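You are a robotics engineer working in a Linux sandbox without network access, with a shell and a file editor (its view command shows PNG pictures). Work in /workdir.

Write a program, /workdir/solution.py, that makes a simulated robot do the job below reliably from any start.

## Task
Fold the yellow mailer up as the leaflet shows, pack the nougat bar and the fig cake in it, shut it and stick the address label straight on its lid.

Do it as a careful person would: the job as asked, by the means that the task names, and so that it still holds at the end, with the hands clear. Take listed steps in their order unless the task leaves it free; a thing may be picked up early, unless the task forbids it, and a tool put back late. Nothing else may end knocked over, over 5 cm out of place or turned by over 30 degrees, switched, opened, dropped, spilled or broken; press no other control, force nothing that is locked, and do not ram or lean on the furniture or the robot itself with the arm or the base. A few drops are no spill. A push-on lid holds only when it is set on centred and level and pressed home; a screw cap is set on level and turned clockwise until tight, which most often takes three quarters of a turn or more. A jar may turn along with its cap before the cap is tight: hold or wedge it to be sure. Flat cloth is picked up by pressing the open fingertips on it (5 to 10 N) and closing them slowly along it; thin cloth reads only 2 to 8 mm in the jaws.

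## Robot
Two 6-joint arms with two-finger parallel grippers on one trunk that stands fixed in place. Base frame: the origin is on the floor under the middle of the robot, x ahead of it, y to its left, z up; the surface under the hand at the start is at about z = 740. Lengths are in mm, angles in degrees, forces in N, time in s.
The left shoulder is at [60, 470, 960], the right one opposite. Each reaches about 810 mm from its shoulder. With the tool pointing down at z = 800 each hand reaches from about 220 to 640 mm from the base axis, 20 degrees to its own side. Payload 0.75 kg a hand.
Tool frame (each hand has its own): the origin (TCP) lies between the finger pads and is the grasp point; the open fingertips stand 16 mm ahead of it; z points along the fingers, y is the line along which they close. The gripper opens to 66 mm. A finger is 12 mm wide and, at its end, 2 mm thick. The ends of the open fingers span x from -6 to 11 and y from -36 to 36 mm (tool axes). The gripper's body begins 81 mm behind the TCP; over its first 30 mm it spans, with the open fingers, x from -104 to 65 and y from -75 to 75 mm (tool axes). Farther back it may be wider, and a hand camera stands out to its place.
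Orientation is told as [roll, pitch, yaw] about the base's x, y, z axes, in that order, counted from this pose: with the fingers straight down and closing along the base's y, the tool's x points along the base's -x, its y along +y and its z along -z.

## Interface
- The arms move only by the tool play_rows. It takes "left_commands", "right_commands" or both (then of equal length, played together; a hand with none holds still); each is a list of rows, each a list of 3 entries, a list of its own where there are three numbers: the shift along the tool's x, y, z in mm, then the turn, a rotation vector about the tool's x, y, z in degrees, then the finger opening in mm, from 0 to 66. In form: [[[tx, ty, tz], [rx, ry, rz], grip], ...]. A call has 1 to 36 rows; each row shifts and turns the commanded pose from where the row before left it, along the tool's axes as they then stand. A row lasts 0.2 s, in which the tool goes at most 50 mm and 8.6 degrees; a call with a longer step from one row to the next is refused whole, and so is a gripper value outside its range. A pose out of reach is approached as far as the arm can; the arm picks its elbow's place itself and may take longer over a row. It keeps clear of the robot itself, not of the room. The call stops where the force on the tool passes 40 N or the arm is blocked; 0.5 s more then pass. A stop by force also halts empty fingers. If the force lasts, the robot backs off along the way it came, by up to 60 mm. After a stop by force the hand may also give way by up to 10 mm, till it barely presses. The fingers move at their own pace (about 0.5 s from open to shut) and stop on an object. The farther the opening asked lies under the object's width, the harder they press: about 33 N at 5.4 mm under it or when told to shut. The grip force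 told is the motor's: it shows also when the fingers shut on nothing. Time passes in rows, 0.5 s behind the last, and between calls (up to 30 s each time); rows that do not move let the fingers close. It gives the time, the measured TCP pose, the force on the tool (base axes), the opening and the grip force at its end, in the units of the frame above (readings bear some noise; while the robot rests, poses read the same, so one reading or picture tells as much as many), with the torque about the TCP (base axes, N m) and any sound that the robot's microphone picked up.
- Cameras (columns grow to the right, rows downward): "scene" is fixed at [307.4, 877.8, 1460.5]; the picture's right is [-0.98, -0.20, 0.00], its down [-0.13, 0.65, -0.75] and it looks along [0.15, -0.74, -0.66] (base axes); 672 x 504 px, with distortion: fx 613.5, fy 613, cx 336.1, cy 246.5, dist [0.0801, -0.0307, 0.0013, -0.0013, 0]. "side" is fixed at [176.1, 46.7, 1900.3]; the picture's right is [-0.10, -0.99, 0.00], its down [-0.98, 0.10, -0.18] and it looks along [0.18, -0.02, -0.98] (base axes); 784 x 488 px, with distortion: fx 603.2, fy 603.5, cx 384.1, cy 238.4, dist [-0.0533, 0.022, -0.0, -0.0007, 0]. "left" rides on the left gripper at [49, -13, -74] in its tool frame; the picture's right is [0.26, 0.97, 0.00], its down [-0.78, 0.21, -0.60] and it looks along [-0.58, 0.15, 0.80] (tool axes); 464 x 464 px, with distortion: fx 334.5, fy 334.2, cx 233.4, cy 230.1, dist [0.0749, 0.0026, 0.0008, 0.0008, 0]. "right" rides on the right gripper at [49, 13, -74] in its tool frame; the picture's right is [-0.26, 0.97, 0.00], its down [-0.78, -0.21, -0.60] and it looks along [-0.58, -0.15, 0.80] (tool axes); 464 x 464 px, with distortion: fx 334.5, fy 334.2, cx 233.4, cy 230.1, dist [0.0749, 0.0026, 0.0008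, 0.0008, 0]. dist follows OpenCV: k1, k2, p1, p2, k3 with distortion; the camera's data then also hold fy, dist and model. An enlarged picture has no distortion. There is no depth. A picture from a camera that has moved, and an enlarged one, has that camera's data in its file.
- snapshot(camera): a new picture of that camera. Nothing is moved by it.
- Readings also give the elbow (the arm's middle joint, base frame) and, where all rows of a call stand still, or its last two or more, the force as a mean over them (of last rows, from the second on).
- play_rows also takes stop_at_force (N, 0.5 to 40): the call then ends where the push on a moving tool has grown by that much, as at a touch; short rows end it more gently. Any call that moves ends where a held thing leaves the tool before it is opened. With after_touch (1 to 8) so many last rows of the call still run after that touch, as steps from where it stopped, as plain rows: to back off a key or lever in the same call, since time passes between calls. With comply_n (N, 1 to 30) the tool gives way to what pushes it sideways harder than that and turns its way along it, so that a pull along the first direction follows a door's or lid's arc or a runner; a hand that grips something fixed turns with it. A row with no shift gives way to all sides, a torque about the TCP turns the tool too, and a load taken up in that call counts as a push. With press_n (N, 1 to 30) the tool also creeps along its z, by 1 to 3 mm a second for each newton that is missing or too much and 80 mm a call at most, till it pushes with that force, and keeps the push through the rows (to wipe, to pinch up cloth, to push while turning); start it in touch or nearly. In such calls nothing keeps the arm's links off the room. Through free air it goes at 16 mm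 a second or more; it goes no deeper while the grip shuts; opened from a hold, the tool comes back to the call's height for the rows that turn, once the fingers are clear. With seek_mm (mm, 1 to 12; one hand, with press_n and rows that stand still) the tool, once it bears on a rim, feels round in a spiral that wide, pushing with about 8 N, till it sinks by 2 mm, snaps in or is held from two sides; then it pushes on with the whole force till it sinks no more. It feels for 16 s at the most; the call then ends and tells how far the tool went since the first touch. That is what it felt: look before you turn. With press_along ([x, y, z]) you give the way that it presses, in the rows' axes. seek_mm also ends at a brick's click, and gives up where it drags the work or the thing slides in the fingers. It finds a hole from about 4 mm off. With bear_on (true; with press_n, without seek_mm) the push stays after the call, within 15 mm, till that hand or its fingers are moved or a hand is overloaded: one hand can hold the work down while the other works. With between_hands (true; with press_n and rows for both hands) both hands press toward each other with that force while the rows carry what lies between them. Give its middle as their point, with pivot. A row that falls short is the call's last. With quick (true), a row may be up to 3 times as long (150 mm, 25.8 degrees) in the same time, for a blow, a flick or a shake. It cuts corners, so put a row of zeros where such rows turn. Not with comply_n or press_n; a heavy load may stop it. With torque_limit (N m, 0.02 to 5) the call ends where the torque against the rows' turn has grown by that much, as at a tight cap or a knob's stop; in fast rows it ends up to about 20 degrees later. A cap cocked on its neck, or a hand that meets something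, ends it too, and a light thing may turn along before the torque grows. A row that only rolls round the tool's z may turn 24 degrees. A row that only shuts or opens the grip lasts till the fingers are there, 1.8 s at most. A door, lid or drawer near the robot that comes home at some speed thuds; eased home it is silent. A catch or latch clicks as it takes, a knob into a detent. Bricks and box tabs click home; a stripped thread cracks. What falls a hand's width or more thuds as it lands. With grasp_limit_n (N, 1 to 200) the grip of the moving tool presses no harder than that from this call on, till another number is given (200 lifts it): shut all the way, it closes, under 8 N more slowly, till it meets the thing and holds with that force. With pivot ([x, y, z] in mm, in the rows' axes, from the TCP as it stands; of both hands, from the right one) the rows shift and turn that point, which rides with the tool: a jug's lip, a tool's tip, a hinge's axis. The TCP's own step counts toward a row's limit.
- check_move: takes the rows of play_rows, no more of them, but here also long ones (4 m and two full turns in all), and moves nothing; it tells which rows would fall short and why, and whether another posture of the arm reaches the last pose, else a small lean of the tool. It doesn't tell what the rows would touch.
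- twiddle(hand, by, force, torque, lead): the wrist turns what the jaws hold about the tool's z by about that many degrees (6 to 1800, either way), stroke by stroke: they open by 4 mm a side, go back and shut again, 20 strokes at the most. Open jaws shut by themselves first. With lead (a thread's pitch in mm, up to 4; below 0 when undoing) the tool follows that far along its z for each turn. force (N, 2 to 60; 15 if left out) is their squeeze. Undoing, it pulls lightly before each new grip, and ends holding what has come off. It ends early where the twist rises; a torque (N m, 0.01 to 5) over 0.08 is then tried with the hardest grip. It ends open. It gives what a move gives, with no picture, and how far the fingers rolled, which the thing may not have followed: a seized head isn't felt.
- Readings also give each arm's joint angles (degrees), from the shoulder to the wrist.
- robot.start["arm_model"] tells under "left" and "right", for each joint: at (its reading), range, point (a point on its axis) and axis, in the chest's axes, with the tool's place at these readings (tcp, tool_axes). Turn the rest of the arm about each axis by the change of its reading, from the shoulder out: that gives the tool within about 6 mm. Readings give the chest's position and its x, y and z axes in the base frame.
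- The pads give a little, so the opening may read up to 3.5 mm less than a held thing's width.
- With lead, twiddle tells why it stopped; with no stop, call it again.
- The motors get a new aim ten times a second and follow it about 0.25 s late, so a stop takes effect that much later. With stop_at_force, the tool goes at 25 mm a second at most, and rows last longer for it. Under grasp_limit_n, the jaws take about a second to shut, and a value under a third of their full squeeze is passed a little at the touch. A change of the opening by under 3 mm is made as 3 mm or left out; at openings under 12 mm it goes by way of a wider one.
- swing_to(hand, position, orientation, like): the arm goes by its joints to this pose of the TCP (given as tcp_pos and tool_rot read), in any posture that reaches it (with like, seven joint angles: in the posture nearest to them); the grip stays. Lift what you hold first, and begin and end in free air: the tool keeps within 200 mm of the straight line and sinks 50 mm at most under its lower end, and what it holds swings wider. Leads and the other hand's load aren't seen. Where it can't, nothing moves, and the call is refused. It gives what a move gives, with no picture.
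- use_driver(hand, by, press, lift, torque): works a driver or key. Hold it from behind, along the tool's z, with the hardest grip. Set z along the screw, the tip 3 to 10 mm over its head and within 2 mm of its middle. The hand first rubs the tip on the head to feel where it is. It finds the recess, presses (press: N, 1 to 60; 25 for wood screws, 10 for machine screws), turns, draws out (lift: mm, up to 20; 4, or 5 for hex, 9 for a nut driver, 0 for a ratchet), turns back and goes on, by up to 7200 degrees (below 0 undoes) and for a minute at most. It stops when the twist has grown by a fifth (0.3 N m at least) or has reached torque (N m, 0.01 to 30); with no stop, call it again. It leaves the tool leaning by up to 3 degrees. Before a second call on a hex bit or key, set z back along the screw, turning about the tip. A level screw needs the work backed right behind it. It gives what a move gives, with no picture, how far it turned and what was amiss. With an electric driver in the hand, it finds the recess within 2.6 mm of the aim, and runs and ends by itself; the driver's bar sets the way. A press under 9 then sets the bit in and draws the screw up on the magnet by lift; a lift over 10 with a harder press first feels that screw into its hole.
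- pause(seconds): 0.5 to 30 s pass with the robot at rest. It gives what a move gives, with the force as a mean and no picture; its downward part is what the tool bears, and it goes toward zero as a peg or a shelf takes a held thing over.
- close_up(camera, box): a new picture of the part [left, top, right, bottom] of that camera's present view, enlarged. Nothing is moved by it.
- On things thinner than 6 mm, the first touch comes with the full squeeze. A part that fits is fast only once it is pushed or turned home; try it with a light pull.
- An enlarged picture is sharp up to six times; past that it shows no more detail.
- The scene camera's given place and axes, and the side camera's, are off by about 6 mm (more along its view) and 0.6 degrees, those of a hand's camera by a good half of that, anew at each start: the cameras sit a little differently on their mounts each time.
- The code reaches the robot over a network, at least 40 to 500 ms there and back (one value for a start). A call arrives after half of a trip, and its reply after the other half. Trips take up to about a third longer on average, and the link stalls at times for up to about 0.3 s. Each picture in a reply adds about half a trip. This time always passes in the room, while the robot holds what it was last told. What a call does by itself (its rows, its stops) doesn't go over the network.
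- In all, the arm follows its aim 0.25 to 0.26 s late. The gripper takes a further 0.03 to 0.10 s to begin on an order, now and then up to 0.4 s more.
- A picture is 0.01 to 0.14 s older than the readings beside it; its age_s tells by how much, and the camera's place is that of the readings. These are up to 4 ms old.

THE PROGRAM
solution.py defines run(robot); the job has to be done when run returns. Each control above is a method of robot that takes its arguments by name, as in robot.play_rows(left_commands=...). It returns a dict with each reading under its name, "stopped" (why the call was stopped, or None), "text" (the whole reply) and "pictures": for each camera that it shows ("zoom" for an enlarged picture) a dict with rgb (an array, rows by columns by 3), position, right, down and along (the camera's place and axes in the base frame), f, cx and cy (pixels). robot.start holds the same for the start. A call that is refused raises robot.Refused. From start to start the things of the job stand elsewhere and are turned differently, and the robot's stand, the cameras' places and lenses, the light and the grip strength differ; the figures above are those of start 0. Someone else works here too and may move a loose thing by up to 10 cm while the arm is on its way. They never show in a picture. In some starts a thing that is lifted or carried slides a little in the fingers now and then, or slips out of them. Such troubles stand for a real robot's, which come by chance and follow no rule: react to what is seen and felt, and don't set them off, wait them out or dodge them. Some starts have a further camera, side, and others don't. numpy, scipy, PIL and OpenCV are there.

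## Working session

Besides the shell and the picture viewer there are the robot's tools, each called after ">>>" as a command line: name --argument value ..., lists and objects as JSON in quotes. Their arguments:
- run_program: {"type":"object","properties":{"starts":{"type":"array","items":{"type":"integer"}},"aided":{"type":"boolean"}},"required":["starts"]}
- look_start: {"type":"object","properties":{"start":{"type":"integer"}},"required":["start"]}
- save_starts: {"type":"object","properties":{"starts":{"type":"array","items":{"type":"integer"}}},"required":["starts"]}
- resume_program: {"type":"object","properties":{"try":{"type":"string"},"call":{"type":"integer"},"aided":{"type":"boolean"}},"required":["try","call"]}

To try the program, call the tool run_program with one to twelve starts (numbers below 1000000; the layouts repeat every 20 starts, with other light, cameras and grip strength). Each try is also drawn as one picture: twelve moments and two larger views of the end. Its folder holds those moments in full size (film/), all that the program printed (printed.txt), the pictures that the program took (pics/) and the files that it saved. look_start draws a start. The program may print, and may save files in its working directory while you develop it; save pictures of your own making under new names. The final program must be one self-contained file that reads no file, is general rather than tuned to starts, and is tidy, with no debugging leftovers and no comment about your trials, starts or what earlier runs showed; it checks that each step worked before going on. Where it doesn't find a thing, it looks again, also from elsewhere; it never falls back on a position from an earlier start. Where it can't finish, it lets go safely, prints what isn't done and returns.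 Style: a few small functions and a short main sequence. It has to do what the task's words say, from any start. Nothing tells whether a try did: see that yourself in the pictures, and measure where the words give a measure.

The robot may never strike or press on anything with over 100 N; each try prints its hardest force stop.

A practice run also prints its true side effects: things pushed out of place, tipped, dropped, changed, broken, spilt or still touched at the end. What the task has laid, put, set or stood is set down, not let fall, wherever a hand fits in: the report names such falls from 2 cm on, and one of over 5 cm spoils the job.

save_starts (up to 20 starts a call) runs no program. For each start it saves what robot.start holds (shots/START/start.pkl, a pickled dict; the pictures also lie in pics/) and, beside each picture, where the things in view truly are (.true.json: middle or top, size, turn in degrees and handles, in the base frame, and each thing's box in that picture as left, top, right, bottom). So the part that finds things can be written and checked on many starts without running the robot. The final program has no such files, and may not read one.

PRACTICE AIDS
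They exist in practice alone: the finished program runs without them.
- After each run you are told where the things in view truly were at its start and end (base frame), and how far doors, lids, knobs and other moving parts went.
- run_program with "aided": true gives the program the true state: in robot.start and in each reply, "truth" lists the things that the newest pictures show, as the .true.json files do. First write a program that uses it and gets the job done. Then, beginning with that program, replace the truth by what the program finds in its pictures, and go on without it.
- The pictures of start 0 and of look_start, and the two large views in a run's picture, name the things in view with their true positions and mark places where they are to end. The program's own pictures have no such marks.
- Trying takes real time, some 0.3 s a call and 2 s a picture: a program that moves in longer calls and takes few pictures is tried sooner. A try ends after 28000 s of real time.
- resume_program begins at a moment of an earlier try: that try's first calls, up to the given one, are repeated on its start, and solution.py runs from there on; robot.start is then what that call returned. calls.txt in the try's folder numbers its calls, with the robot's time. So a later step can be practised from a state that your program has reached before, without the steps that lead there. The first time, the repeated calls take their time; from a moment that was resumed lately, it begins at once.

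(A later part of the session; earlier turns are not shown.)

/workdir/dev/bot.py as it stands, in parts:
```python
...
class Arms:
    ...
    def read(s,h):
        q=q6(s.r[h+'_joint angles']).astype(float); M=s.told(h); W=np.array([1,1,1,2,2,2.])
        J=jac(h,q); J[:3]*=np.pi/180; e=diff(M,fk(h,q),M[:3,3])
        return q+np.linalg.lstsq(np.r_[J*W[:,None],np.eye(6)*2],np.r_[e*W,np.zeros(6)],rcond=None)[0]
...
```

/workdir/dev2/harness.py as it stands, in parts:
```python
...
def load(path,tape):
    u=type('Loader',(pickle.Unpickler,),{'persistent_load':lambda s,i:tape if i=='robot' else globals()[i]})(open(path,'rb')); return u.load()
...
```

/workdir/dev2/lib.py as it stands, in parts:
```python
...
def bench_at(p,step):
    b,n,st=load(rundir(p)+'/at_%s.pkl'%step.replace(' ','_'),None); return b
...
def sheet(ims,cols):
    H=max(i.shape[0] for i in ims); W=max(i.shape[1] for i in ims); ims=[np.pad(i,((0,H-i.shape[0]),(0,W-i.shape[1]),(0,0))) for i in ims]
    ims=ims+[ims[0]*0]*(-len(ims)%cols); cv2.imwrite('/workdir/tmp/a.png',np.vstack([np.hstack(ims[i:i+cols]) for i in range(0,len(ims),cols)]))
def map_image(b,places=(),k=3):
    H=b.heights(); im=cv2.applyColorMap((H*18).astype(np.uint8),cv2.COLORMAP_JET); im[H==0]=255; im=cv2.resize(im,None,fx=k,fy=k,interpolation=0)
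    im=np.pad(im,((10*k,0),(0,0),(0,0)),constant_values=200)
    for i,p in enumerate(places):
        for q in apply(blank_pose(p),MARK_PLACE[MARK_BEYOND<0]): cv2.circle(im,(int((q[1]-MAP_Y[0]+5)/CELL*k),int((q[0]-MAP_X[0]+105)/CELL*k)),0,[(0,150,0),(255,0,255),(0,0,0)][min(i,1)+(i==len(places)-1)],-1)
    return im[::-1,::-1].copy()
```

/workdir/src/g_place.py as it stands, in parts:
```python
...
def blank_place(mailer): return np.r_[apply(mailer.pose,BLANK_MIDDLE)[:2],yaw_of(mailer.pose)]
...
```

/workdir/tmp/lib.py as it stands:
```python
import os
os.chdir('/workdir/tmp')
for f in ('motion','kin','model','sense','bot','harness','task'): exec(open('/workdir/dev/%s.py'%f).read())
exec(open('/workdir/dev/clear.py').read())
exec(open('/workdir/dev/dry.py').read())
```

```bash
cd /workdir && cat src/k_*.py src/l_*.py src/m_*.py src/y_*.py src/z_*.py dev2/harness.py; cat tmp/fake/6/notes.txt | head -30 | cut -c1-200
```

```text
def fold_wing(end):
    """Pushes a wing of the lid round with one finger and squeezes it flat with the other behind the lid.

    The mailer gives way to the push; the readings of the hand that holds it tell how far.
    """
    bench=end.bench; arm=end.near; R=Ry(68)@axes(-EZ,x=EX); lid=end['lid']; in_hand=inv(end.far.at())@bench.mailer.pose
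    def aim(angle,force=0):
        end['wing']=max(angle,0); end['lid']=lid+np.interp(angle,[0,25,90],[0,6,0]); by=lambda *values:np.interp(angle,[0,40,90,135],values)
        point=apply(end.panel('lid'),[87,158,CARD/2])+Rz(-angle)@[by(34,33,31,30),by(6,4,3,1.5),0]; width=np.clip(64-point[1],8,66) if angle>30 else 20
        return end.aim(finger(point,R,width,-EY),width,Rz(-angle)@EY*-force*by(0,1,1,.5))
    start=aim(-20); arm.travel(Aim(shift(0,0,40)@start.pose@shift(0,0,-50),start.grip)); arm.go(start,aim(-4),step=15)
    for angle in range(8,173,12):
        arm.go(aim(angle,6)); arm.trim(); held=end.far.at()@in_hand; bench.mailer.pose=on_table(*held[:2,3],yaw_of(held))
        tr(bench,'wing %d'%angle,held[:2,3],round(yaw_of(held)),TRUTH.get('yellow mailer',{}).get('yaw'))
    arm.bias=np.zeros(6); arm.set_grip(0); tr(bench,'wing flat')
    arm.go(*[aim(angle) for angle in range(164,70,-8)]); end['wing']=95; arm.back_off(50); bench.look('wing',or_else=[end.named(wing=20)])
    if end['wing']<84: raise Trouble(f'the {end.hand} wing does not stay folded')
def pin_down(end):
    """This hand holds the mailer down with the flanks of its open fingers on the wall's top, clear of the lid."""
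    def at(x,height,force=0): return end.aim(tip([x,-14,height+5],Ry(75)@axes(-EZ,x=EX)),46,-force*EZ)
    arm=end.near
    if arm.force[2]<0 and not arm.hold: return
    if arm.hold: let_go(arm,24); arm.go(end.aim(shift(90,-30,30)@end.local(arm.aim())))
    arm.travel(at(150,90)); end.bench.look('pin'); arm.go(at(101,76),at(97,68)); arm.settle(); arm.go(at(96,62),at(96,62,15),step=4); tr(end.bench,'pinned')
def unpin(arm): arm.unload(); arm.rise(12); arm.back_off(50)
def crease_tuck(end):
    bench=end.bench; arm=end.near; pin_down(end.other()); take(end,'tuck',pinch(71,255,172,-1))
    carry(bench,press=0,turn=6,wait=1,tuck=104,lid=0); tr(bench,'creased'); carry(bench,press=0,turn=6,tuck=62)
    let_go(arm,16,90); end['tuck']=52; bench.look('tuck')
def shut_lid(end):
    """Brings the lid down with a finger on each side of the tuck's crease, so that the tuck goes in behind the front wall."""
    bench=end.bench; arm=end.near; pin_down(end.other())
    def straddle(key):
        end['lid'],end['tuck'],radius,tilt,standoff,force,slack=key; lid=end.panel('lid')
        point=apply(end.panel('tuck'),[0,232.5+radius,-1-standoff]); width=(apply(lid,-EZ)-point)@lid[:3,2]/(Rx(tilt)@EY@lid[:3,2])
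        width=np.clip(width+slack,1.8*slack,66)
        return end.aim(finger(point,Rx(tilt)@Ry(15)@axes(-EZ,x=EX),width,-EY),width,-force*lid[:3,1])
    def press(angle,force=8):
        end['lid']=angle
        return {arm:end.aim(finger(apply(end.panel('lid'),[0,196,-1]),Rx(20)@Ry(15)@axes(-EZ,x=EX),66,EY),66,-force*EZ)}
    keys=[(end['lid'],end['tuck'],33,5,15,0,25),(end['lid'],end['tuck'],33,5,0,0,20),(18,78,33,5,0,4,10),(42,103,33,5,0,5,0),(55,110,33,14,0,5,0),(64,110,32,20,0,5,0),(72,106,30,24,0,5,0)]
    keys=[(max(key[0],min(end['lid'],55)),max(key[1],end['tuck']),*key[2:]) for key in keys]
    start=straddle(keys[0]); arm.travel(end.aim(shift(150,0,30)@end.local(start.pose),start.grip)); arm.go(Aim(shift(0,0,25)@start.pose),start)
    for key in between(keys,[5,9,9,9,30,9,8]): arm.go(straddle(key)); arm.trim(); tr(bench,'lid %d %d'%tuple(key[:2]))
    arm.bias=np.zeros(6); bench.go(press(72,4),wait=1); unpin(end.far); end.far.park(); bench.look('opened')
    bench.follow(press,np.arange(75,91,3)); bench.go(press(90,15),wait=1); tr(bench,'shut'); arm.rise(70); end['tuck']=90
    arm.park(); bench.look('shut',or_else=[{'lid':60,'tuck':70},{'lid':30,'tuck':70}])
    if end['lid']<76: raise Trouble('the lid does not stay shut')
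class Thing(NamedTuple):
    """Something loose: its size, the height of its top, its colour and the hand on whose side it lies."""
    name:str
    size:tuple
    top:float
    likeness:object
    hand:str
CAKE=Thing('fig cake',(100,50,18),TABLE+18,like_purple,'left')
NOUGAT=Thing('nougat bar',(135,45,17),TABLE+17,like_cream,'left')
LABEL=Thing('address label',(76,50,0),TABLE+75.5,like_paper,'right')
SURE=.65
def spot(bench,thing,cameras,guess,reach,turn=90):
    rating,where=find_block(cameras,thing.size,thing.likeness,guess,reach,turn); spotted(thing,cameras,rating,where); return rating,where
def seek(bench,thing):
    """Pose of a thing's top, as the fixed cameras show it or else the hand's camera from one place after another."""
    arm=bench.arms[thing.hand]; middle=pose([400,400*SIDE[arm.hand],thing.top],np.eye(3)); area=apply(middle,corners((-240,240),(-240,240),[0]))
    rating,where=spot(bench,thing,[bench.picture(name,area) for name in bench.rig.fixed],middle,240)
    for target in [where[:3,3],*apply(middle,corners((-90,90),(-130,0,130),[0]))]:
        if rating>SURE: break
        for M in arm.view_poses(target,330,0)[:1]:
            arm.travel(Aim(M,66),wait=1); rating,where=spot(bench,thing,[bench.picture(arm.hand)],middle,240)
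    if rating<=SURE: raise Trouble(f'the {thing.name} is nowhere to be seen')
    bench.empty|=(np.linalg.norm(VOXELS[...,:2]-where[:2,3],axis=-1)<95)&(VOXELS[...,2]>thing.top)
    return where
def sight(bench,thing):
    """Pose of a thing's top as the hand's camera has it from close by."""
    arm=bench.arms[thing.hand]; where=seek(bench,thing)
    for M in arm.view_poses(where[:3,3],240,0)[:2]+arm.view_poses(where[:3,3],330,10)[:1]:
        arm.travel(Aim(M,66),wait=1); rating,seen=spot(bench,thing,[bench.picture(arm.hand)],where,120)
        if rating>SURE: return seen
    raise Trouble(f'the {thing.name} is no longer where it was')
def roomiest(arm,choices):
    """From the first list of poses of which the arm reaches any, one with room to spare; else None."""
    obstacles=arm.bench.obstacles(arm)
    for poses in choices:
        reached=[M for M in poses if arm.reaches(M) and arm.reaches(shift(0,0,70)@M)]
        if reached: return max(reached,key=lambda M:min(arm.gap(arm.solve(shift(0,0,40)@M),66,obstacles,0),30)-abs(arm.solve(M)[5])/100)
def rake(arm,thing,where):
    """Draws a food that lies too near the robot out on to the table, with the fingertips behind it."""
    behind=apply(where,corners(*np.outer(thing.size[:2],(-.5,.5)),[0]))[:,0].min()-12; R=Ry(38)@axes(-EZ,y=EY)
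    def at(x,height): return Aim(tip([x,where[1,3],TABLE+height],R),40)
    if behind>260 or not arm.reaches(at(behind,8).pose): raise Trouble(f'the {thing.name} is out of reach')
    arm.travel(at(behind+15,70)); arm.go(at(behind,35),step=12); arm.settle(); arm.go(at(behind,8),at(behind+55,8),at(behind+45,12),at(behind+50,70),step=8)
def check_grip(arm,thing):
    if abs(arm.width()-thing.size[1]+1)>5: raise Trouble(f'the {thing.name} is not in the fingers')
def pick_up(bench,thing,depth):
    """Takes a food by its long sides, softly."""
    arm=bench.arms[thing.hand]; where=sight(bench,thing)
    for _ in range(3):
        grasp=roomiest(arm,[[where@tip([0,0,-depth],Rz(skew)@axes(-EZ,y=side*EY)) for side in (1,-1)] for skew in (0,7,-7)])
        if grasp is None: rake(arm,thing,where)
        else:
            arm.travel(Aim(shift(0,0,50)@grasp,66)); arm.settle(2); rating,seen=spot(bench,thing,[bench.picture(arm.hand)],where,16,10)
            if rating>.5 and apart(seen,where)[0]<12: break
        where=sight(bench,thing)
    else: raise Trouble(f'the {thing.name} does not stay where it is')
    grasp=seen@inv(where)@grasp; arm.go(Aim(shift(0,0,depth+8)@grasp),step=12); arm.settle(); arm.go(Aim(grasp),step=6); arm.settle(2); tr(bench,'around')
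    arm.picked_at=grasp; arm.set_grip(0,wait=8,grasp_limit_n=4); tr(bench,'gripped'); check_grip(arm,thing); arm.go(Aim(shift(0,0,85)@grasp),step=15); check_grip(arm,thing)
def pack(bench,thing,depth,y,height,tilt):
    """Lays a food in the mailer. The hand leans as far as it needs to pass between the front wall and the lid."""
    arm=bench.arms[thing.hand]; pin_down(End(bench,thing.hand).other()); pick_up(bench,thing,depth)
    def place(side,offset=(0,0,0),lean_by=tilt):
        return bench.mailer.pose@shift(*offset)@pose([0,y,height],Rx(lean_by))@tip([0,0,thing.size[2]/2-depth],axes(-EZ,x=side*EX))
    side=1 if arm.reaches(place(1)) and arm.reaches(place(1,(0,-60,75))) else -1
    arm.travel(Aim(place(side,(0,-70,80)))); arm.settle(2); check_grip(arm,thing); bench.look('packing')
    arm.go(Aim(place(side,(0,-20,62),max(tilt,0))),Aim(place(side,(0,min(-tilt/4,-2),25),max(tilt,0))),step=12); arm.settle(2); tr(bench,'above')
    arm.go(Aim(place(side)),step=6); arm.settle(2); tr(bench,'low'); check_grip(arm,thing)
    arm.set_grip(thing.size[1]+5+max(tilt,0)/3,grasp_limit_n=200); arm.picked_at=None; tr(bench,'let go')
    arm.go(Aim(place(side,(0,-max(tilt,0)/3,20),max(tilt,0))),Aim(place(side,(0,-50,95),max(tilt,0))),step=12); arm.park(); bench.look('packed'); note(TRUTH.get(thing.name),TRUTH.get('yellow mailer'))
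LID_TOP=61.
def label_grasp(tilt,roll):
    """Tool pose, in the label's frame, that pinches the corner which stands out from the feeder."""
    return tip([28,-17,0],Rz(80)@Rx(-tilt)@axes(EY,y=roll*EZ))
def take_label(bench):
    """Pulls the label off the feeder. Gives which way up the hand is."""
    arm=bench.arms[LABEL.hand]; where=sight(bench,LABEL); lid=bench.mailer.pose@shift(0,0,LID_TOP)
    if where[0,1]<0: where=where@about([0,0,0],Rz(180))
    def room(way):
        joints=[bench.rig.joints(arm.hand,M@label_grasp(*way)) for M in (where@shift(30,-5,0),where@shift(0,-30,6),lid)]
        return min(14,*[arm.plate_gap(q) if within_limits(q,3) else -1 for q in joints])
    tilt,roll=max([(tilt,roll) for tilt in (20,28,36,44) for roll in (1,-1)],key=room); note('label way',tilt,roll,room((tilt,roll)))
    def at(*offset,grip=None): return Aim(where@shift(*offset)@label_grasp(tilt,roll),grip)
    arm.travel(at(40,-25,45,grip=24)); arm.go(at(30,-5,0),step=12); arm.settle(); arm.go(at(0,0,0),step=8); arm.settle(); tr(bench,'at label',arm.q.round())
    arm.set_grip(0); arm.go(at(0,-30,6),step=4); arm.go(at(0,-35,60)); return roll
def stick_label(bench):
    """One hand lays the label's far end on the lid; the other holds it there, and then presses all of it down."""
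    left,right=bench.arms.values(); roll=take_label(bench); lid=bench.mailer.pose@shift(0,0,LID_TOP); slip=np.eye(4)
    def hold(x,height,tilt=20,grip=None): return Aim(lid@shift(x,0,height)@inv(slip)@label_grasp(tilt,roll),grip)
    def dab(x,height,force=0): return Aim(lid@tip([x,0,height],lean(30,0,90)),30,-force*EZ)
    right.travel(hold(0,70)); right.go(hold(0,45)); right.settle()
    for M in left.view_poses(lid[:3,3],270,10)[:1]: left.travel(Aim(M,66),wait=1)
    bench.look('label'); lid=bench.mailer.pose@shift(0,0,LID_TOP)
    hanging=right.at()@inv(label_grasp(20,roll))@shift(0,0,-2)@about([28,-17,0],Rz(80)@Rx(-25)@Rz(-80))
    rating,seen=spot(bench,LABEL,bench.pictures(apply(hanging,corners((-50,50),(-40,40),[0]))),hanging,24,24)
    if rating<.4: raise Trouble('the label is not in the fingers')
    slip=inv(hanging)@seen; note('slip',slip[:3,3],yaw_of(slip))
    left.travel(dab(-70,50)); right.go(hold(-7,39)); right.settle()
    right.go(hold(-7,30),hold(-3,19),step=3); right.settle(); right.go(hold(0,9,24),step=3); right.settle(); tr(bench,'low')
    left.go(dab(-28,13)); left.settle(); left.go(dab(-28,3),dab(-28,3,8),step=4,wait=1); tr(bench,'held')
    right.go(hold(0,12,24,8),wait=2); right.go(hold(30,17,24),step=4); right.go(hold(100,70,24))
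    for x in (-14,0,14,30):
        left.unload(); left.go(dab(x-7,15)); left.go(dab(x,9),dab(x,3),dab(x,3,8),step=4,wait=1); tr(bench,'dab')
    left.unload(); left.go(dab(20,60)); left.park(); right.park(); bench.look('labelled'); lid=bench.mailer.pose@shift(0,0,LID_TOP)
    rating,seen=spot(bench,LABEL,bench.pictures(apply(lid,corners((-90,90),(-60,60),[0]))),lid,40,24); note('stuck',apart(seen,lid))
    if rating<.4: raise Trouble('the label is not on the lid')
def withdraw(arm):
    """A hand puts back what it carries, lets go and gets out of the way."""
    arm.hold=None; arm.forget_aim()
    if arm.picked_at is not None and arm.squeeze()>1.5 and arm.width()>10:
        with suppress(Trouble): arm.travel(Aim(shift(0,0,50)@arm.picked_at)); arm.go(Aim(arm.picked_at),step=8)
    arm.picked_at=None; arm.set_grip(min(arm.width()+16,66),grasp_limit_n=200)
    if arm.idle(): return
    for way_out in (arm.back_off,arm.rise):
        with suppress(Trouble): way_out(45)
    arm.park()
def set_down(bench,before):
    """Clears the hands away, except those that still hold the mailer: they set it down where it was before."""
    holders=[arm for arm in bench.arms.values() if arm.hold and arm.hold.panel!='tuck' and arm.width()>.8]
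    for arm in bench.arms.values():
        if arm not in holders: withdraw(arm)
    if holders:
        bench.mailer.pose=holders[0].aim()@inv(holders[0].hold.pose())@bench.mailer.pose
        angles={name:max(before.angles[name],45) for name in (arm.hold.end.name(arm.hold.panel) for arm in holders)}
        carry(bench,before.pose,**angles); carry(bench,press=12,wait=1)
def start_over(bench,before,holds):
    """Gets back to how things stood before a step, as far as the creases let it."""
    set_down(bench,before)
    for arm in bench.arms.values():
        if arm.hold and arm.hold not in holds: withdraw(arm)
    if before is None: return
    mailer=bench.mailer; bent={name:angle-before.angles[name] for name,angle in mailer.angles.items() if abs(angle-before.angles[name])>8}
    for name in bent: mailer.doubt[name]=14
    if not any(arm.hold for arm in bench.arms.values()): mailer.pose=on_table(*mailer.pose[:2,3],yaw_of(mailer.pose))
    bench.look('again',or_else=[{name:before.angles[name]+share*bend for name,bend in bent.items()} for share in (0,.35,.7)])
    for hold in holds:
        if not hold.end.near.hold:
            take(hold.end,hold.panel,hold.grasp); carry(bench,before.pose,**{hold.end.name(hold.panel):before.angles[hold.end.name(hold.panel)]})
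            carry(bench,press=12,wait=1); bench.look('held again')
def attempt(bench,name,step,*arguments):
    """Does a step, again if need be. Tells whether it worked; if not, the hands have let go."""
    holds=[arm.hold for arm in bench.arms.values() if arm.hold]; before=bench.mailer and Mailer(bench.mailer.pose,bench.mailer.angles)
    for tried in range(4):
        try:
            if tried: start_over(bench,before,holds)
            step(*arguments); return True
        except (Trouble,bench.robot.Refused) as trouble: print(f'{name}: {trouble}'); note('TROUBLE',trouble,'#%d'%CALLS[0],true_angles())
    with suppress(Trouble,bench.robot.Refused): set_down(bench,before)
    for arm in bench.arms.values():
        with suppress(Trouble,bench.robot.Refused): withdraw(arm)
    return False
def survey(bench):
    for arm in bench.arms.values(): arm.park()
    bench.find_blank()
def fold_ears(end,farthest):
    for wall in ('front','back'):
        for extra in (0,8,14):
            if end[wall+' ear']<72: fold_ear(end,wall,min(farthest+extra,172))
        if end[wall+' ear']<65: raise Trouble(f'the {end.hand} {wall} ear does not stay folded')
def steps(bench):
    left,right=End(bench,'left'),End(bench,'right')
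    return [('survey',survey,bench),('calibrate left',bench.calibrate,left.near),('calibrate right',bench.calibrate,right.near),('place',place_blank,bench),
        ('front',raise_front,left),('crease',crease_front,left),('back',raise_back,right),
        ('left ears',fold_ears,left,146),('left side',roll_side,left),('left top',press_top,left),('left hold',take_side,left),('slide',slide_to,bench,385,100),
        ('right ears',fold_ears,right,165),('right side',roll_side,right),('right top',press_top,right),('centre',slide_to,bench,395,90),
        ('right wing',fold_wing,right),('right hold',take_side,right),('firm',slide_to,bench,395,90),('left wing',fold_wing,left),('pin',pin_down,right),
        ('cake',pack,bench,CAKE,10,25.5,23,24),('nougat',pack,bench,NOUGAT,6,-21.5,25,-8),('tuck',crease_tuck,left),('shut',shut_lid,left),('label',stick_label,bench)]
import pickle,time,traceback,os
np.set_printoptions(precision=1,suppress=True,linewidth=200)
NOTES=open('notes.txt','w'); LOOKS=[]; TRUTH={}; CALLS=[0]; SPENT=[0,0]
def note(*a,only=True):
    if only: print(*a,file=NOTES,flush=True)
LONG={'wall top':'top','inner wall':'inner','outer wall':'outer','lid wing':'wing','front wall':'front','back wall':'back','tuck flap':'tuck'}
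def short(n): return {'back ear':'be','front ear':'fe','outer':'ou','top':'to','inner':'in','wing':'wi'}[n.split(' ',1)[1]]+n[0].upper() if ' ' in n else n
class Tape:
    def __init__(s,robot,start): s.robot=robot; s.Refused=robot.Refused; s.start=start
    def __getattr__(s,name):
        def call(**k):
            t=time.time(); r=getattr(s.robot,name)(**k); CALLS[0]+=1; SPENT[name=='play_rows']+=time.time()-t
            if name=='play_rows': TRUTH.clear()
            for x in r.get('truth') or []:
                n=x['name']
                if 'now' in x:
                    n=n[14:]
                    for a,b in LONG.items(): n=n.replace(a,b)
                    TRUTH[n]=x['now']; TRUTH['@'+n]=x
                else: TRUTH[n]=x
            return r
        return call
def true_angles(): return ' '.join('%s=%.0f'%(short(n),TRUTH[n]) for n in NAMES[1:] if n in TRUTH and abs(TRUTH[n])>1.5 and not n.endswith(MUTE[0]))
MUTE=[()]
def mute(name): MUTE[0]=() if name in ('survey','calibrate left','calibrate right','place','front','crease','back','left ears','left side','left top') else ('left outer','left top','left inner','left back ear','left front ear') if name in ('left hold','slide','right ears','right side','right top') else ('outer','top','inner','ear')
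def tr(b,tag='',*more):
    o=[]
    for h,a in b.arms.items():
        if not a.idle(): o.append('%s e%s w%.1f g%.0f'%(h[0].upper(),(a.at()[:3,3]-a.aim()[:3,3]).round().astype(int),a.width(),a.squeeze()))
    note(' .',tag,'#%d'%CALLS[0],true_angles(),*o,b.reading.get('heard',''),*more)
def checked(b,fit,tag):
    m=fit.mailer(); t=TRUTH.get('yellow mailer'); p=m.pose
    e='' if not t else 'e%s'%np.r_[p[:2,3]-t['centre'][:2],wrap(yaw_of(p)-t['yaw'])].round().astype(int)
    angs=' '.join('%s=%.0f%s'%(short(n),m.angles[n],('(%.0f)'%TRUTH[n] if n in TRUTH and abs(TRUTH[n]-m.angles[n])>3 else '')+'?'*int(sp>3)) for n,sp in zip(NAMES[1:],fit.spread[6:]) if (abs(m.angles[n])>4 or abs(TRUTH.get(n,0))>4) and not n.endswith(MUTE[0]))
    note('look',tag,'#%d'%CALLS[0],''.join(c.name[:2] for c in fit.cameras),'%.2f'%fit.score(),np.r_[p[:3,3]-[0,0,TABLE],yaw_of(p)].round().astype(int),e,angs)
    LOOKS.append(dict(tag=tag,call=CALLS[0],truth=dict(TRUTH),belief=(fit.belief.pose,dict(fit.belief.angles)),doubt=fit.doubt[:22],seen=(m.pose,m.angles),
        cams=[{**c.__dict__,'rgb':cv2.imencode('.jpg',c.rgb.astype(np.uint8),[cv2.IMWRITE_JPEG_QUALITY,95])[1],'hidden':cv2.imencode('.png',c.hidden)[1]} for c in fit.cameras]))
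KINDS=('Bench','Arm','Rig','Mailer','Camera','Hold','End')
class Saver(pickle.Pickler):
    def persistent_id(s,o):
        if isinstance(o,Tape): return 'robot'
        if isinstance(o,type) and o.__name__ in KINDS: return o.__name__
def load(path,tape):
    u=type('Loader',(pickle.Unpickler,),{'persistent_load':lambda s,i:tape if i=='robot' else globals()[i]})(open(path,'rb')); return u.load()
def save(b,name):
    with open('at_%s.pkl'%name.replace(' ','_'),'wb') as f: Saver(f).dump((b,CALLS[0],b.robot.start))
def mark(b,name): save(b,name); note('==',name,'#%d'%CALLS[0],'t',b.reading['time'],'wall %.0f'%(time.time()-T0),'pic %.0f rows %.0f cpu %.0f'%(*SPENT,time.process_time()))
T0=time.time()
def run(robot):
    tape=Tape(robot,robot.start); first=None
    if RESUME: b,CALLS[0],tape.start=load('/workdir/runs/%s/at_%s.pkl'%(RESUME[0],RESUME[1].replace(' ','_')),tape); first=RESUME[1]
    else:
        if NOSIDE==1 or NOSIDE==2 and round(robot.start['left_tcp_pos'][0]*10)%3==0: tape.start={**robot.start,'pictures':{k:v for k,v in robot.start['pictures'].items() if k!='side'}}
        b=Bench(tape)
    try:
        todo=steps(b); names=[s[0] for s in todo]
        for name,step,*arguments in todo[names.index(first) if first else 0:]:
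            mark(b,name); mute(name)
            if name==UNTIL: break
            if not attempt(b,name,step,*arguments): note('GAVE UP'); break
        else: mark(b,'end')
    except Trouble as e: note('TROUBLE',e,'#%d'%CALLS[0]); print('TROUBLE',name,e)
    except Exception: note(traceback.format_exc()); print(traceback.format_exc()[-600:])
    finally: pickle.dump(LOOKS,open('looks.pkl','wb'))
def spotted(thing,cameras,rating,where):
    t=TRUTH.get(thing.name); e='' if not t else 'e%s'%np.r_[where[:2,3]-t['centre'][:2],where[2,3]-t['foot_top_z'][1],wrap(yaw_of(where)-t['yaw'],180)].round().astype(int)
    note('spot',thing.name,'#%d'%CALLS[0],''.join(c.name[:2] for c in cameras),'%.2f'%rating,np.r_[where[:3,3],yaw_of(where)].round().astype(int),e)
    LOOKS.append(dict(tag=thing.name,call=CALLS[0],block=(thing.size,where),cams=[{**c.__dict__,'rgb':cv2.imencode('.jpg',c.rgb.astype(np.uint8))[1],'hidden':cv2.imencode('.png',c.hidden)[1]} for c in cameras]))
== survey #0 t 0.0 wall 0 pic 0 rows 0 cpu 1
fixed scene 0.95 [-6.3  3.3  3.5 -0.5 -0.   0. ] [1.5 2.4 3.  0.2 0.3 0.1]
== calibrate left #5 t 6.8 wall 1 pic 0 rows 0 cpu 2
TROUBLE the left camera does not make out the mailer #5 
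look again #10 scleri 0.86 [ 296    3    0 -102]  
TROUBLE the left camera does not make out the mailer #10 
look again #15 scleri 0.86 [ 296    3    0 -102]  
TROUBLE the left camera does not make out the mailer #15 
look again #20 scleri 0.86 [ 296    3    0 -102]  
TROUBLE the left camera does not make out the mailer #20 
GAVE UP
```

```bash
cd /workdir && cat dev2/lib.py | head -60; cat tmp/r2.py; cat dev2/fake.py | head -120; ls tmp/fake/6; nproc
```

```text
import sys,glob,pickle,os,json
os.makedirs('/workdir/tmp/fake',exist_ok=True); os.chdir('/workdir/tmp/fake')
for f in sorted(glob.glob('/workdir/src/*.py')): exec(open(f).read())
exec(open('/workdir/dev2/harness.py').read().replace("open('notes.txt','w')","sys.stdout"))
def rundir(p): return sorted(glob.glob('/workdir/runs/%s*'%('' if p=='-' else p)))[-1]
def cam_of(d):
    c=Camera.__new__(Camera); c.__dict__.update(d); c.rgb=cv2.imdecode(d['rgb'],1).astype(np.float32); c.hidden=cv2.imdecode(d['hidden'],0); return c
def looks(p): return pickle.load(open(rundir(p)+'/looks.pkl','rb'))
def bench_at(p,step):
    b,n,st=load(rundir(p)+'/at_%s.pkl'%step.replace(' ','_'),None); return b
def overlay(c,m,size=400,pad=25,dots=True):
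    im=(255*(c.rgb[...,::-1]/255)**.75).astype(np.uint8).copy()
    if dots: im[c.hidden>0]=(im[c.hidden>0]*.8).astype(np.uint8)+np.uint8([25,0,0])
    panel,place,along,across,kind=visible_edges(m.frames(),c.pose[:3,3]); uv=c.project(place)
    lo=np.clip(uv.min(0)-pad,0,c.size-20).astype(int); hi=np.clip(uv.max(0)+pad,20,c.size).astype(int); k=size/(hi-lo).max()
    im=cv2.resize(im[lo[1]:hi[1],lo[0]:hi[0]],None,fx=k,fy=k,interpolation=cv2.INTER_AREA if k<1 else cv2.INTER_CUBIC)
    if dots:
        for p,kd in zip((uv-lo+.5)*k-.5,kind): cv2.circle(im,tuple(np.round(p).astype(int).tolist()),1,[(255,0,255),(0,0,255),(255,80,0)][kd],-1)
    o=np.zeros((size,size,3),np.uint8); o[:im.shape[0],:im.shape[1]]=im[:size,:size]; return o
def block_overlay(c,block,size=330):
    im=c.rgb[...,::-1].astype(np.uint8).copy(); im[c.hidden>0]=(im[c.hidden>0]*.8).astype(np.uint8)+np.uint8([25,0,0]); sz,w=block
    uv=c.project(apply(w,np.array([[1,1,0],[1,-1,0],[-1,-1,0],[-1,1,0]])*sz/2)); cv2.polylines(im,[(uv*16).astype(np.int32)],True,(0,0,255),1,16,4)
    k=size/c.size.max(); return cv2.resize(im,None,fx=k,fy=k,interpolation=cv2.INTER_AREA)
def sheet(ims,cols):
    H=max(i.shape[0] for i in ims); W=max(i.shape[1] for i in ims); ims=[np.pad(i,((0,H-i.shape[0]),(0,W-i.shape[1]),(0,0))) for i in ims]
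    ims=ims+[ims[0]*0]*(-len(ims)%cols); cv2.imwrite('/workdir/tmp/a.png',np.vstack([np.hstack(ims[i:i+cols]) for i in range(0,len(ims),cols)]))
def map_image(b,places=(),k=3):
    H=b.heights(); im=cv2.applyColorMap((H*18).astype(np.uint8),cv2.COLORMAP_JET); im[H==0]=255; im=cv2.resize(im,None,fx=k,fy=k,interpolation=0)
    im=np.pad(im,((10*k,0),(0,0),(0,0)),constant_values=200)
    for i,p in enumerate(places):
        for q in apply(blank_pose(p),MARK_PLACE[MARK_BEYOND<0]): cv2.circle(im,(int((q[1]-MAP_Y[0]+5)/CELL*k),int((q[0]-MAP_X[0]+105)/CELL*k)),0,[(0,150,0),(255,0,255),(0,0,0)][min(i,1)+(i==len(places)-1)],-1)
    return im[::-1,::-1].copy()
exec(open('/workdir/dev2/lib.py').read())
ims=[]
for run,F in (('077_start101',(451,-303,-103)),('077_start100',(438,-399,-125)),('077_start108',(542,-262,-84)),('077_start118',(387,-337,-76))):
    b=bench_at(run,'place'); im=map_image(b,[blank_place(b.mailer)],k=4)[::-1,::-1].copy(); q=apply(on_table(*F),[[60,59,0],[60,-59,0],[-60,-59,0],[-60,59,0]])
    cv2.polylines(im,[np.c_[(q[:,1]-MAP_Y[0]+5)/CELL*4,(q[:,0]-MAP_X[0]+105)/CELL*4].astype(np.int32)],True,(0,0,255),1); ims.append(im[::-1,::-1].copy())
sheet(ims,2)
b=bench_at('077_start101','place'); arm=b.arms['right']; th=b.things()
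for yaw in (130,140,150,160,170,180):
    M=drag_aim(arm,[450,10,yaw],(-45,256),3).pose; P=apply(inv(on_table(451,-303,-103))@M,HAND_POINTS); print(yaw,M[:3,3],round(arm.gap(arm.solve(M),0,th,0)),round(box_gap(P,[-60,-59,0],[60,59,75])))
"""kinematic stand-in: python3 dev2/fake.py START  (runs /workdir/solution.py in tmp/fake)"""
import sys,os,json,glob,pickle
D='/workdir/tmp/fake/'+sys.argv[1]; os.makedirs(D,exist_ok=True); os.chdir(D)
exec(open('/workdir/solution.py').read()); RESUME=None
def things_of(s):
    T={}
    for f in sorted(glob.glob(f'/workdir/shots/{s}/pics/*.true.json')):
        for t in json.load(open(f))['things']: T[t['name']]=t
    return T
class Fake:
    class Refused(Exception): pass
    def __init__(s,n):
        s.start=pickle.load(open(f'/workdir/shots/{n}/start.pkl','rb')); T=things_of(n); s.t=0; s.bench=None
        for p in s.start['pictures'].values(): p.pop('dist',None)
        s.rig=Rig(s.start); s.q={h:told_joints(s.start,h) for h in HANDS}; s.w={h:66 for h in HANDS}
        m=T['yellow mailer']; s.mailer=Mailer(on_table(*m['centre'][:2],m['yaw'])); s.first=None
        at=lambda t,z:pose([*t['centre'][:2],z],Rz(t['yaw'])); L=at(T['address label'],815.5)
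        s.blocks={'nougat bar':(at(T['nougat bar'],757),(135,45,17),(225,215,190)),'fig cake':(at(T['fig cake'],758),(100,50,18),(110,30,90)),
            'feeder':(L@shift(0,57,-.5),(120,118,75),(55,57,62)),'leaflet':(on_table(750,330,0)@shift(0,0,100),(220,480,100),(200,200,190)),'label':(L,(76,50,.1),(235,235,235))}
    def reading(s):
        r={'stopped':None,'text':'','heard':'click','time':round(s.t,1)}
        for h in HANDS:
            M=forward(h,s.q[h]); r.update({h+'_tcp_pos':M[:3,3],h+'_tool_rot':Rotation.from_matrix(M[:3,:3]@np.diag([-1,1,-1])).as_euler('xyz',degrees=True),
                h+'_joint angles':np.insert(s.q[h],2,0),h+'_width':FAKE_WIDTH(s,h),h+'_gripper_force':6.,h+'_force':[0,0,0]})
        return r
    def play_rows(s,**k):
        for h in HANDS:
            rows=k.get(h+'_commands') or []; assert len(rows)<=36; M=forward(h,s.q[h])
            for t,r,g in rows:
                assert np.linalg.norm(t)<=50 and np.linalg.norm(r)<=8.6 and 0<=g<=66,(t,r,g)
                M=M@pose(t,rot(r)); s.q[h]=inverse(h,M,s.q[h]); s.w[h]=g
                s.clash(h,M)
        if s.bench and s.bench.mailer is not None and MOVED[0] and STEP[0]!='place':
            for n,(B,size,_) in s.blocks.items():
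                if n not in GONE: s.low('mailer',n,box_gap(apply(inv(B),s.bench.mailer.points()),-np.array(size)/[2,2,1],np.array(size)*[.5,.5,0]))
        s.t+=.5+.2*len(k.get('left_commands') or k['right_commands']); return s.reading()
    def low(s,a,n,g):
        k=(STEP[0],a,n)
        if g<LOW.get(k,(12,))[0]: LOW[k]=g,CALLS[0]
    def clash(s,h,M):
        j=links(h,s.q[h])[1]; P=[p for p in hand_shape(s.w[h])]; P=apply(M,np.concatenate([p+(p[::-1]-p)*t for p in P for t in (0,.2,.4)]+[p+(np.roll(p,1,0)-p)*.5 for p in P]+[p+(np.roll(p,2,0)-p)*.5 for p in P]))
        P=np.r_[P,np.concatenate([j[2]+(j[3]-j[2])*t+corners(*[(-23,23)]*3) for t in (.6,.8,1)])]
        s.low(h,'plate',box_gap(P,*PLATE))
        if P[:,2].min()<TABLE-4: s.low(h,'table',P[:,2].min()-TABLE)
        for n,(B,size,_) in s.blocks.items():
            if n in GONE or n=='label' or (n,STEP[0]) in (('fig cake','cake'),('nougat bar','nougat')): continue
            L=apply(inv(B),P)+[0,0,size[2]/2]; d=np.abs(L)-np.array(size)/2; s.low(h,n,(np.linalg.norm(np.maximum(d,0),axis=1)+np.minimum(d.max(1),0)).min())
    def draw(s,p):
        c=Camera(p); im=np.full(p['rgb'].shape,(55,105,100),np.uint8); faces=[]; b=s.bench
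        if b.mailer is not None and len(b.rig.views)>7 and MOVED[0]: s.mailer=Mailer(b.mailer.pose,b.mailer.angles)
        for F,n in zip(s.mailer.frames(),NAMES):
            for z in (0,CARD): faces.append((apply(F,np.c_[PANELS[n][3],np.full(len(PANELS[n][3]),z)]),np.array([225,180,30])*(.6+.4*abs(F[:3,2]@unit([.3,.2,.9]))),0))
        for i,(M,size,col) in enumerate(s.blocks.values()):
            faces.append((apply(M,corners((-size[0]/2,size[0]/2),(-size[1]/2,size[1]/2),(0,-size[2]))),col,1+i))
        for V,col,k in sorted(faces,key=lambda f:(f[2]>0)*-1e4+(f[2]==5)*5e3-np.linalg.norm(f[0].mean(0)-c.pose[:3,3])+(f[2]==5)*2e4):
            if apply(inv(c.pose),V)[:,2].min()<20: continue
            uv=np.round(c.project(V)*16).astype(np.int32); cv2.fillPoly(im,[cv2.convexHull(uv) if k else uv],[float(x) for x in col],cv2.LINE_AA,4)
        return {**p,'rgb':im}
    def snapshot(s,camera):
        M=forward(camera,s.q[camera])@s.rig.mount[camera]
        return {'pictures':{camera:s.draw({**s.start['pictures'][camera],'position':M[:3,3],'right':M[:3,0],'down':M[:3,1],'along':M[:3,2]})}}
    def close_up(s,camera,box):
        p=s.start['pictures'][camera]; H,W=p['rgb'].shape[:2]; assert 0<=box[0]<box[2]<=W and 0<=box[1]<box[3]<=H,box
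        k=672/max(box[2]-box[0],box[3]-box[1]); rgb=np.zeros((int(k*(box[3]-box[1])),int(k*(box[2]-box[0])),3))
        return {'pictures':{'zoom':s.draw({**p,'rgb':rgb,'f':p['f']*k,'fy':p['f']*k,'cx':(p['cx']-box[0])*k,'cy':(p['cy']-box[1])*k})}}
MOVED=[False]; STEP=['']; LOW={}; GONE={'label'}
def FAKE_WIDTH(s,h):
    m=s.bench.mailer; return max(s.w[h],8. if m and m.angles[h+" inner"]>80 and forward(h,s.q[h])[2,3]<790 else 2.)
if __name__=='__main__':
    robot=Fake(int(sys.argv[1])); LAG_RISING*=0; LAG_FALLING*=0; STIFFNESS*=1e3
    _steps=steps
    def steps(b): robot.bench=b; return _steps(b)
    _mark=mark
    def mark(b,name): _mark(b,name); MOVED[0]|=name=='place'; STEP[0]=name; GONE.update({'nougat':['fig cake'],'tuck':['nougat bar']}.get(name,[]))
    _rake=rake
    def rake(arm,t,w): _rake(arm,t,w); B=robot.blocks[t.name]; robot.blocks[t.name]=(shift(42,0,0)@B[0],*B[1:]); print('raked',t.name)
    _spot=spot
    def spot(b,t,c,g,*a): return (1,g) if t is LABEL and a[0]<50 else _spot(b,t,c,g,*a)
    def check_grip(arm,thing): pass
    run(robot); print(sys.argv[1],'END',STEP[0],'; '.join('%s %s-%s %.0f#%d'%(*k,*g) for k,g in LOW.items()))
at_calibrate_left.pkl
at_survey.pkl
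looks.pkl
notes.txt
2
```

```bash
cd /workdir && cat > tmp/r3.py <<'E'
exec(open('/workdir/dev2/lib.py').read())
b,_,st=load('/workdir/tmp/fake/6/at_calibrate_left.pkl',None)
ims=[map_image(b,[blank_place(b.mailer)],k=4)]
for run,F in (('077_start101',(451,-303,-103)),):
    b=bench_at(run,'calibrate left'); ims.append(map_image(b,[blank_place(b.mailer)],k=4))
ims.append(cv2.resize(st['pictures']['scene']['rgb'][...,::-1],None,fx=.69,fy=.69))
sheet(ims,3)
E
python3 tmp/r3.py; grep -c . runs/077*/notes.txt; for d in runs/077*; do head -4 $d/notes.txt; done
```

```text
runs/077_start100/notes.txt:111
runs/077_start101/notes.txt:54
runs/077_start108/notes.txt:242
runs/077_start118/notes.txt:207
== survey #0 t 0.0 wall 0 pic 0 rows 0 cpu 1
fixed scene 0.87 [17.4 10.1 -4.4 -0.  -0.2  1.4] [1.  1.4 1.3 0.1 0.2 0.1]
fixed side 0.88 [-1.3 -3.8  2.1 -0.2  0.1  1.4] [1.  1.  1.6 0.4 0.4 0.1]
== calibrate left #8 t 7.8 wall 23 pic 9 rows 11 cpu 3
== survey #0 t 0.0 wall 0 pic 0 rows 0 cpu 1
fixed scene 0.93 [-12.1   6.7  -4.6   0.    0.3  -1.8] [1.2 2.  1.7 0.1 0.2 0.1]
fixed side 0.96 [-1.6 -1.   5.6 -0.   0.3 -1. ] [1.1 1.  1.6 0.2 0.3 0.1]
== calibrate left #8 t 7.5 wall 23 pic 12 rows 9 cpu 3
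== survey #0 t 0.0 wall 0 pic 0 rows 0 cpu 1
fixed scene 0.88 [-15.4  -6.    1.6  -0.5  -0.   -1.5] [1.6 2.8 2.9 0.2 0.4 0.1]
fixed side 0.91 [-0.7  0.3 -3.7  0.   0.  -0.7] [1.  1.  1.7 0.3 0.4 0.1]
== calibrate left #8 t 8.3 wall 24 pic 10 rows 11 cpu 3
== survey #0 t 0.0 wall 0 pic 0 rows 0 cpu 1
fixed scene 0.95 [-11.5   0.6  -4.7  -0.1   0.3  -0. ] [1.1 1.3 1.6 0.3 0.3 0.1]
fixed side 0.91 [1.6 0.3 1.  0.1 0.1 0.1] [1.  1.  1.6 0.4 0.4 0.1]
== calibrate left #8 t 8.4 wall 24 pic 9 rows 12 cpu 3
```

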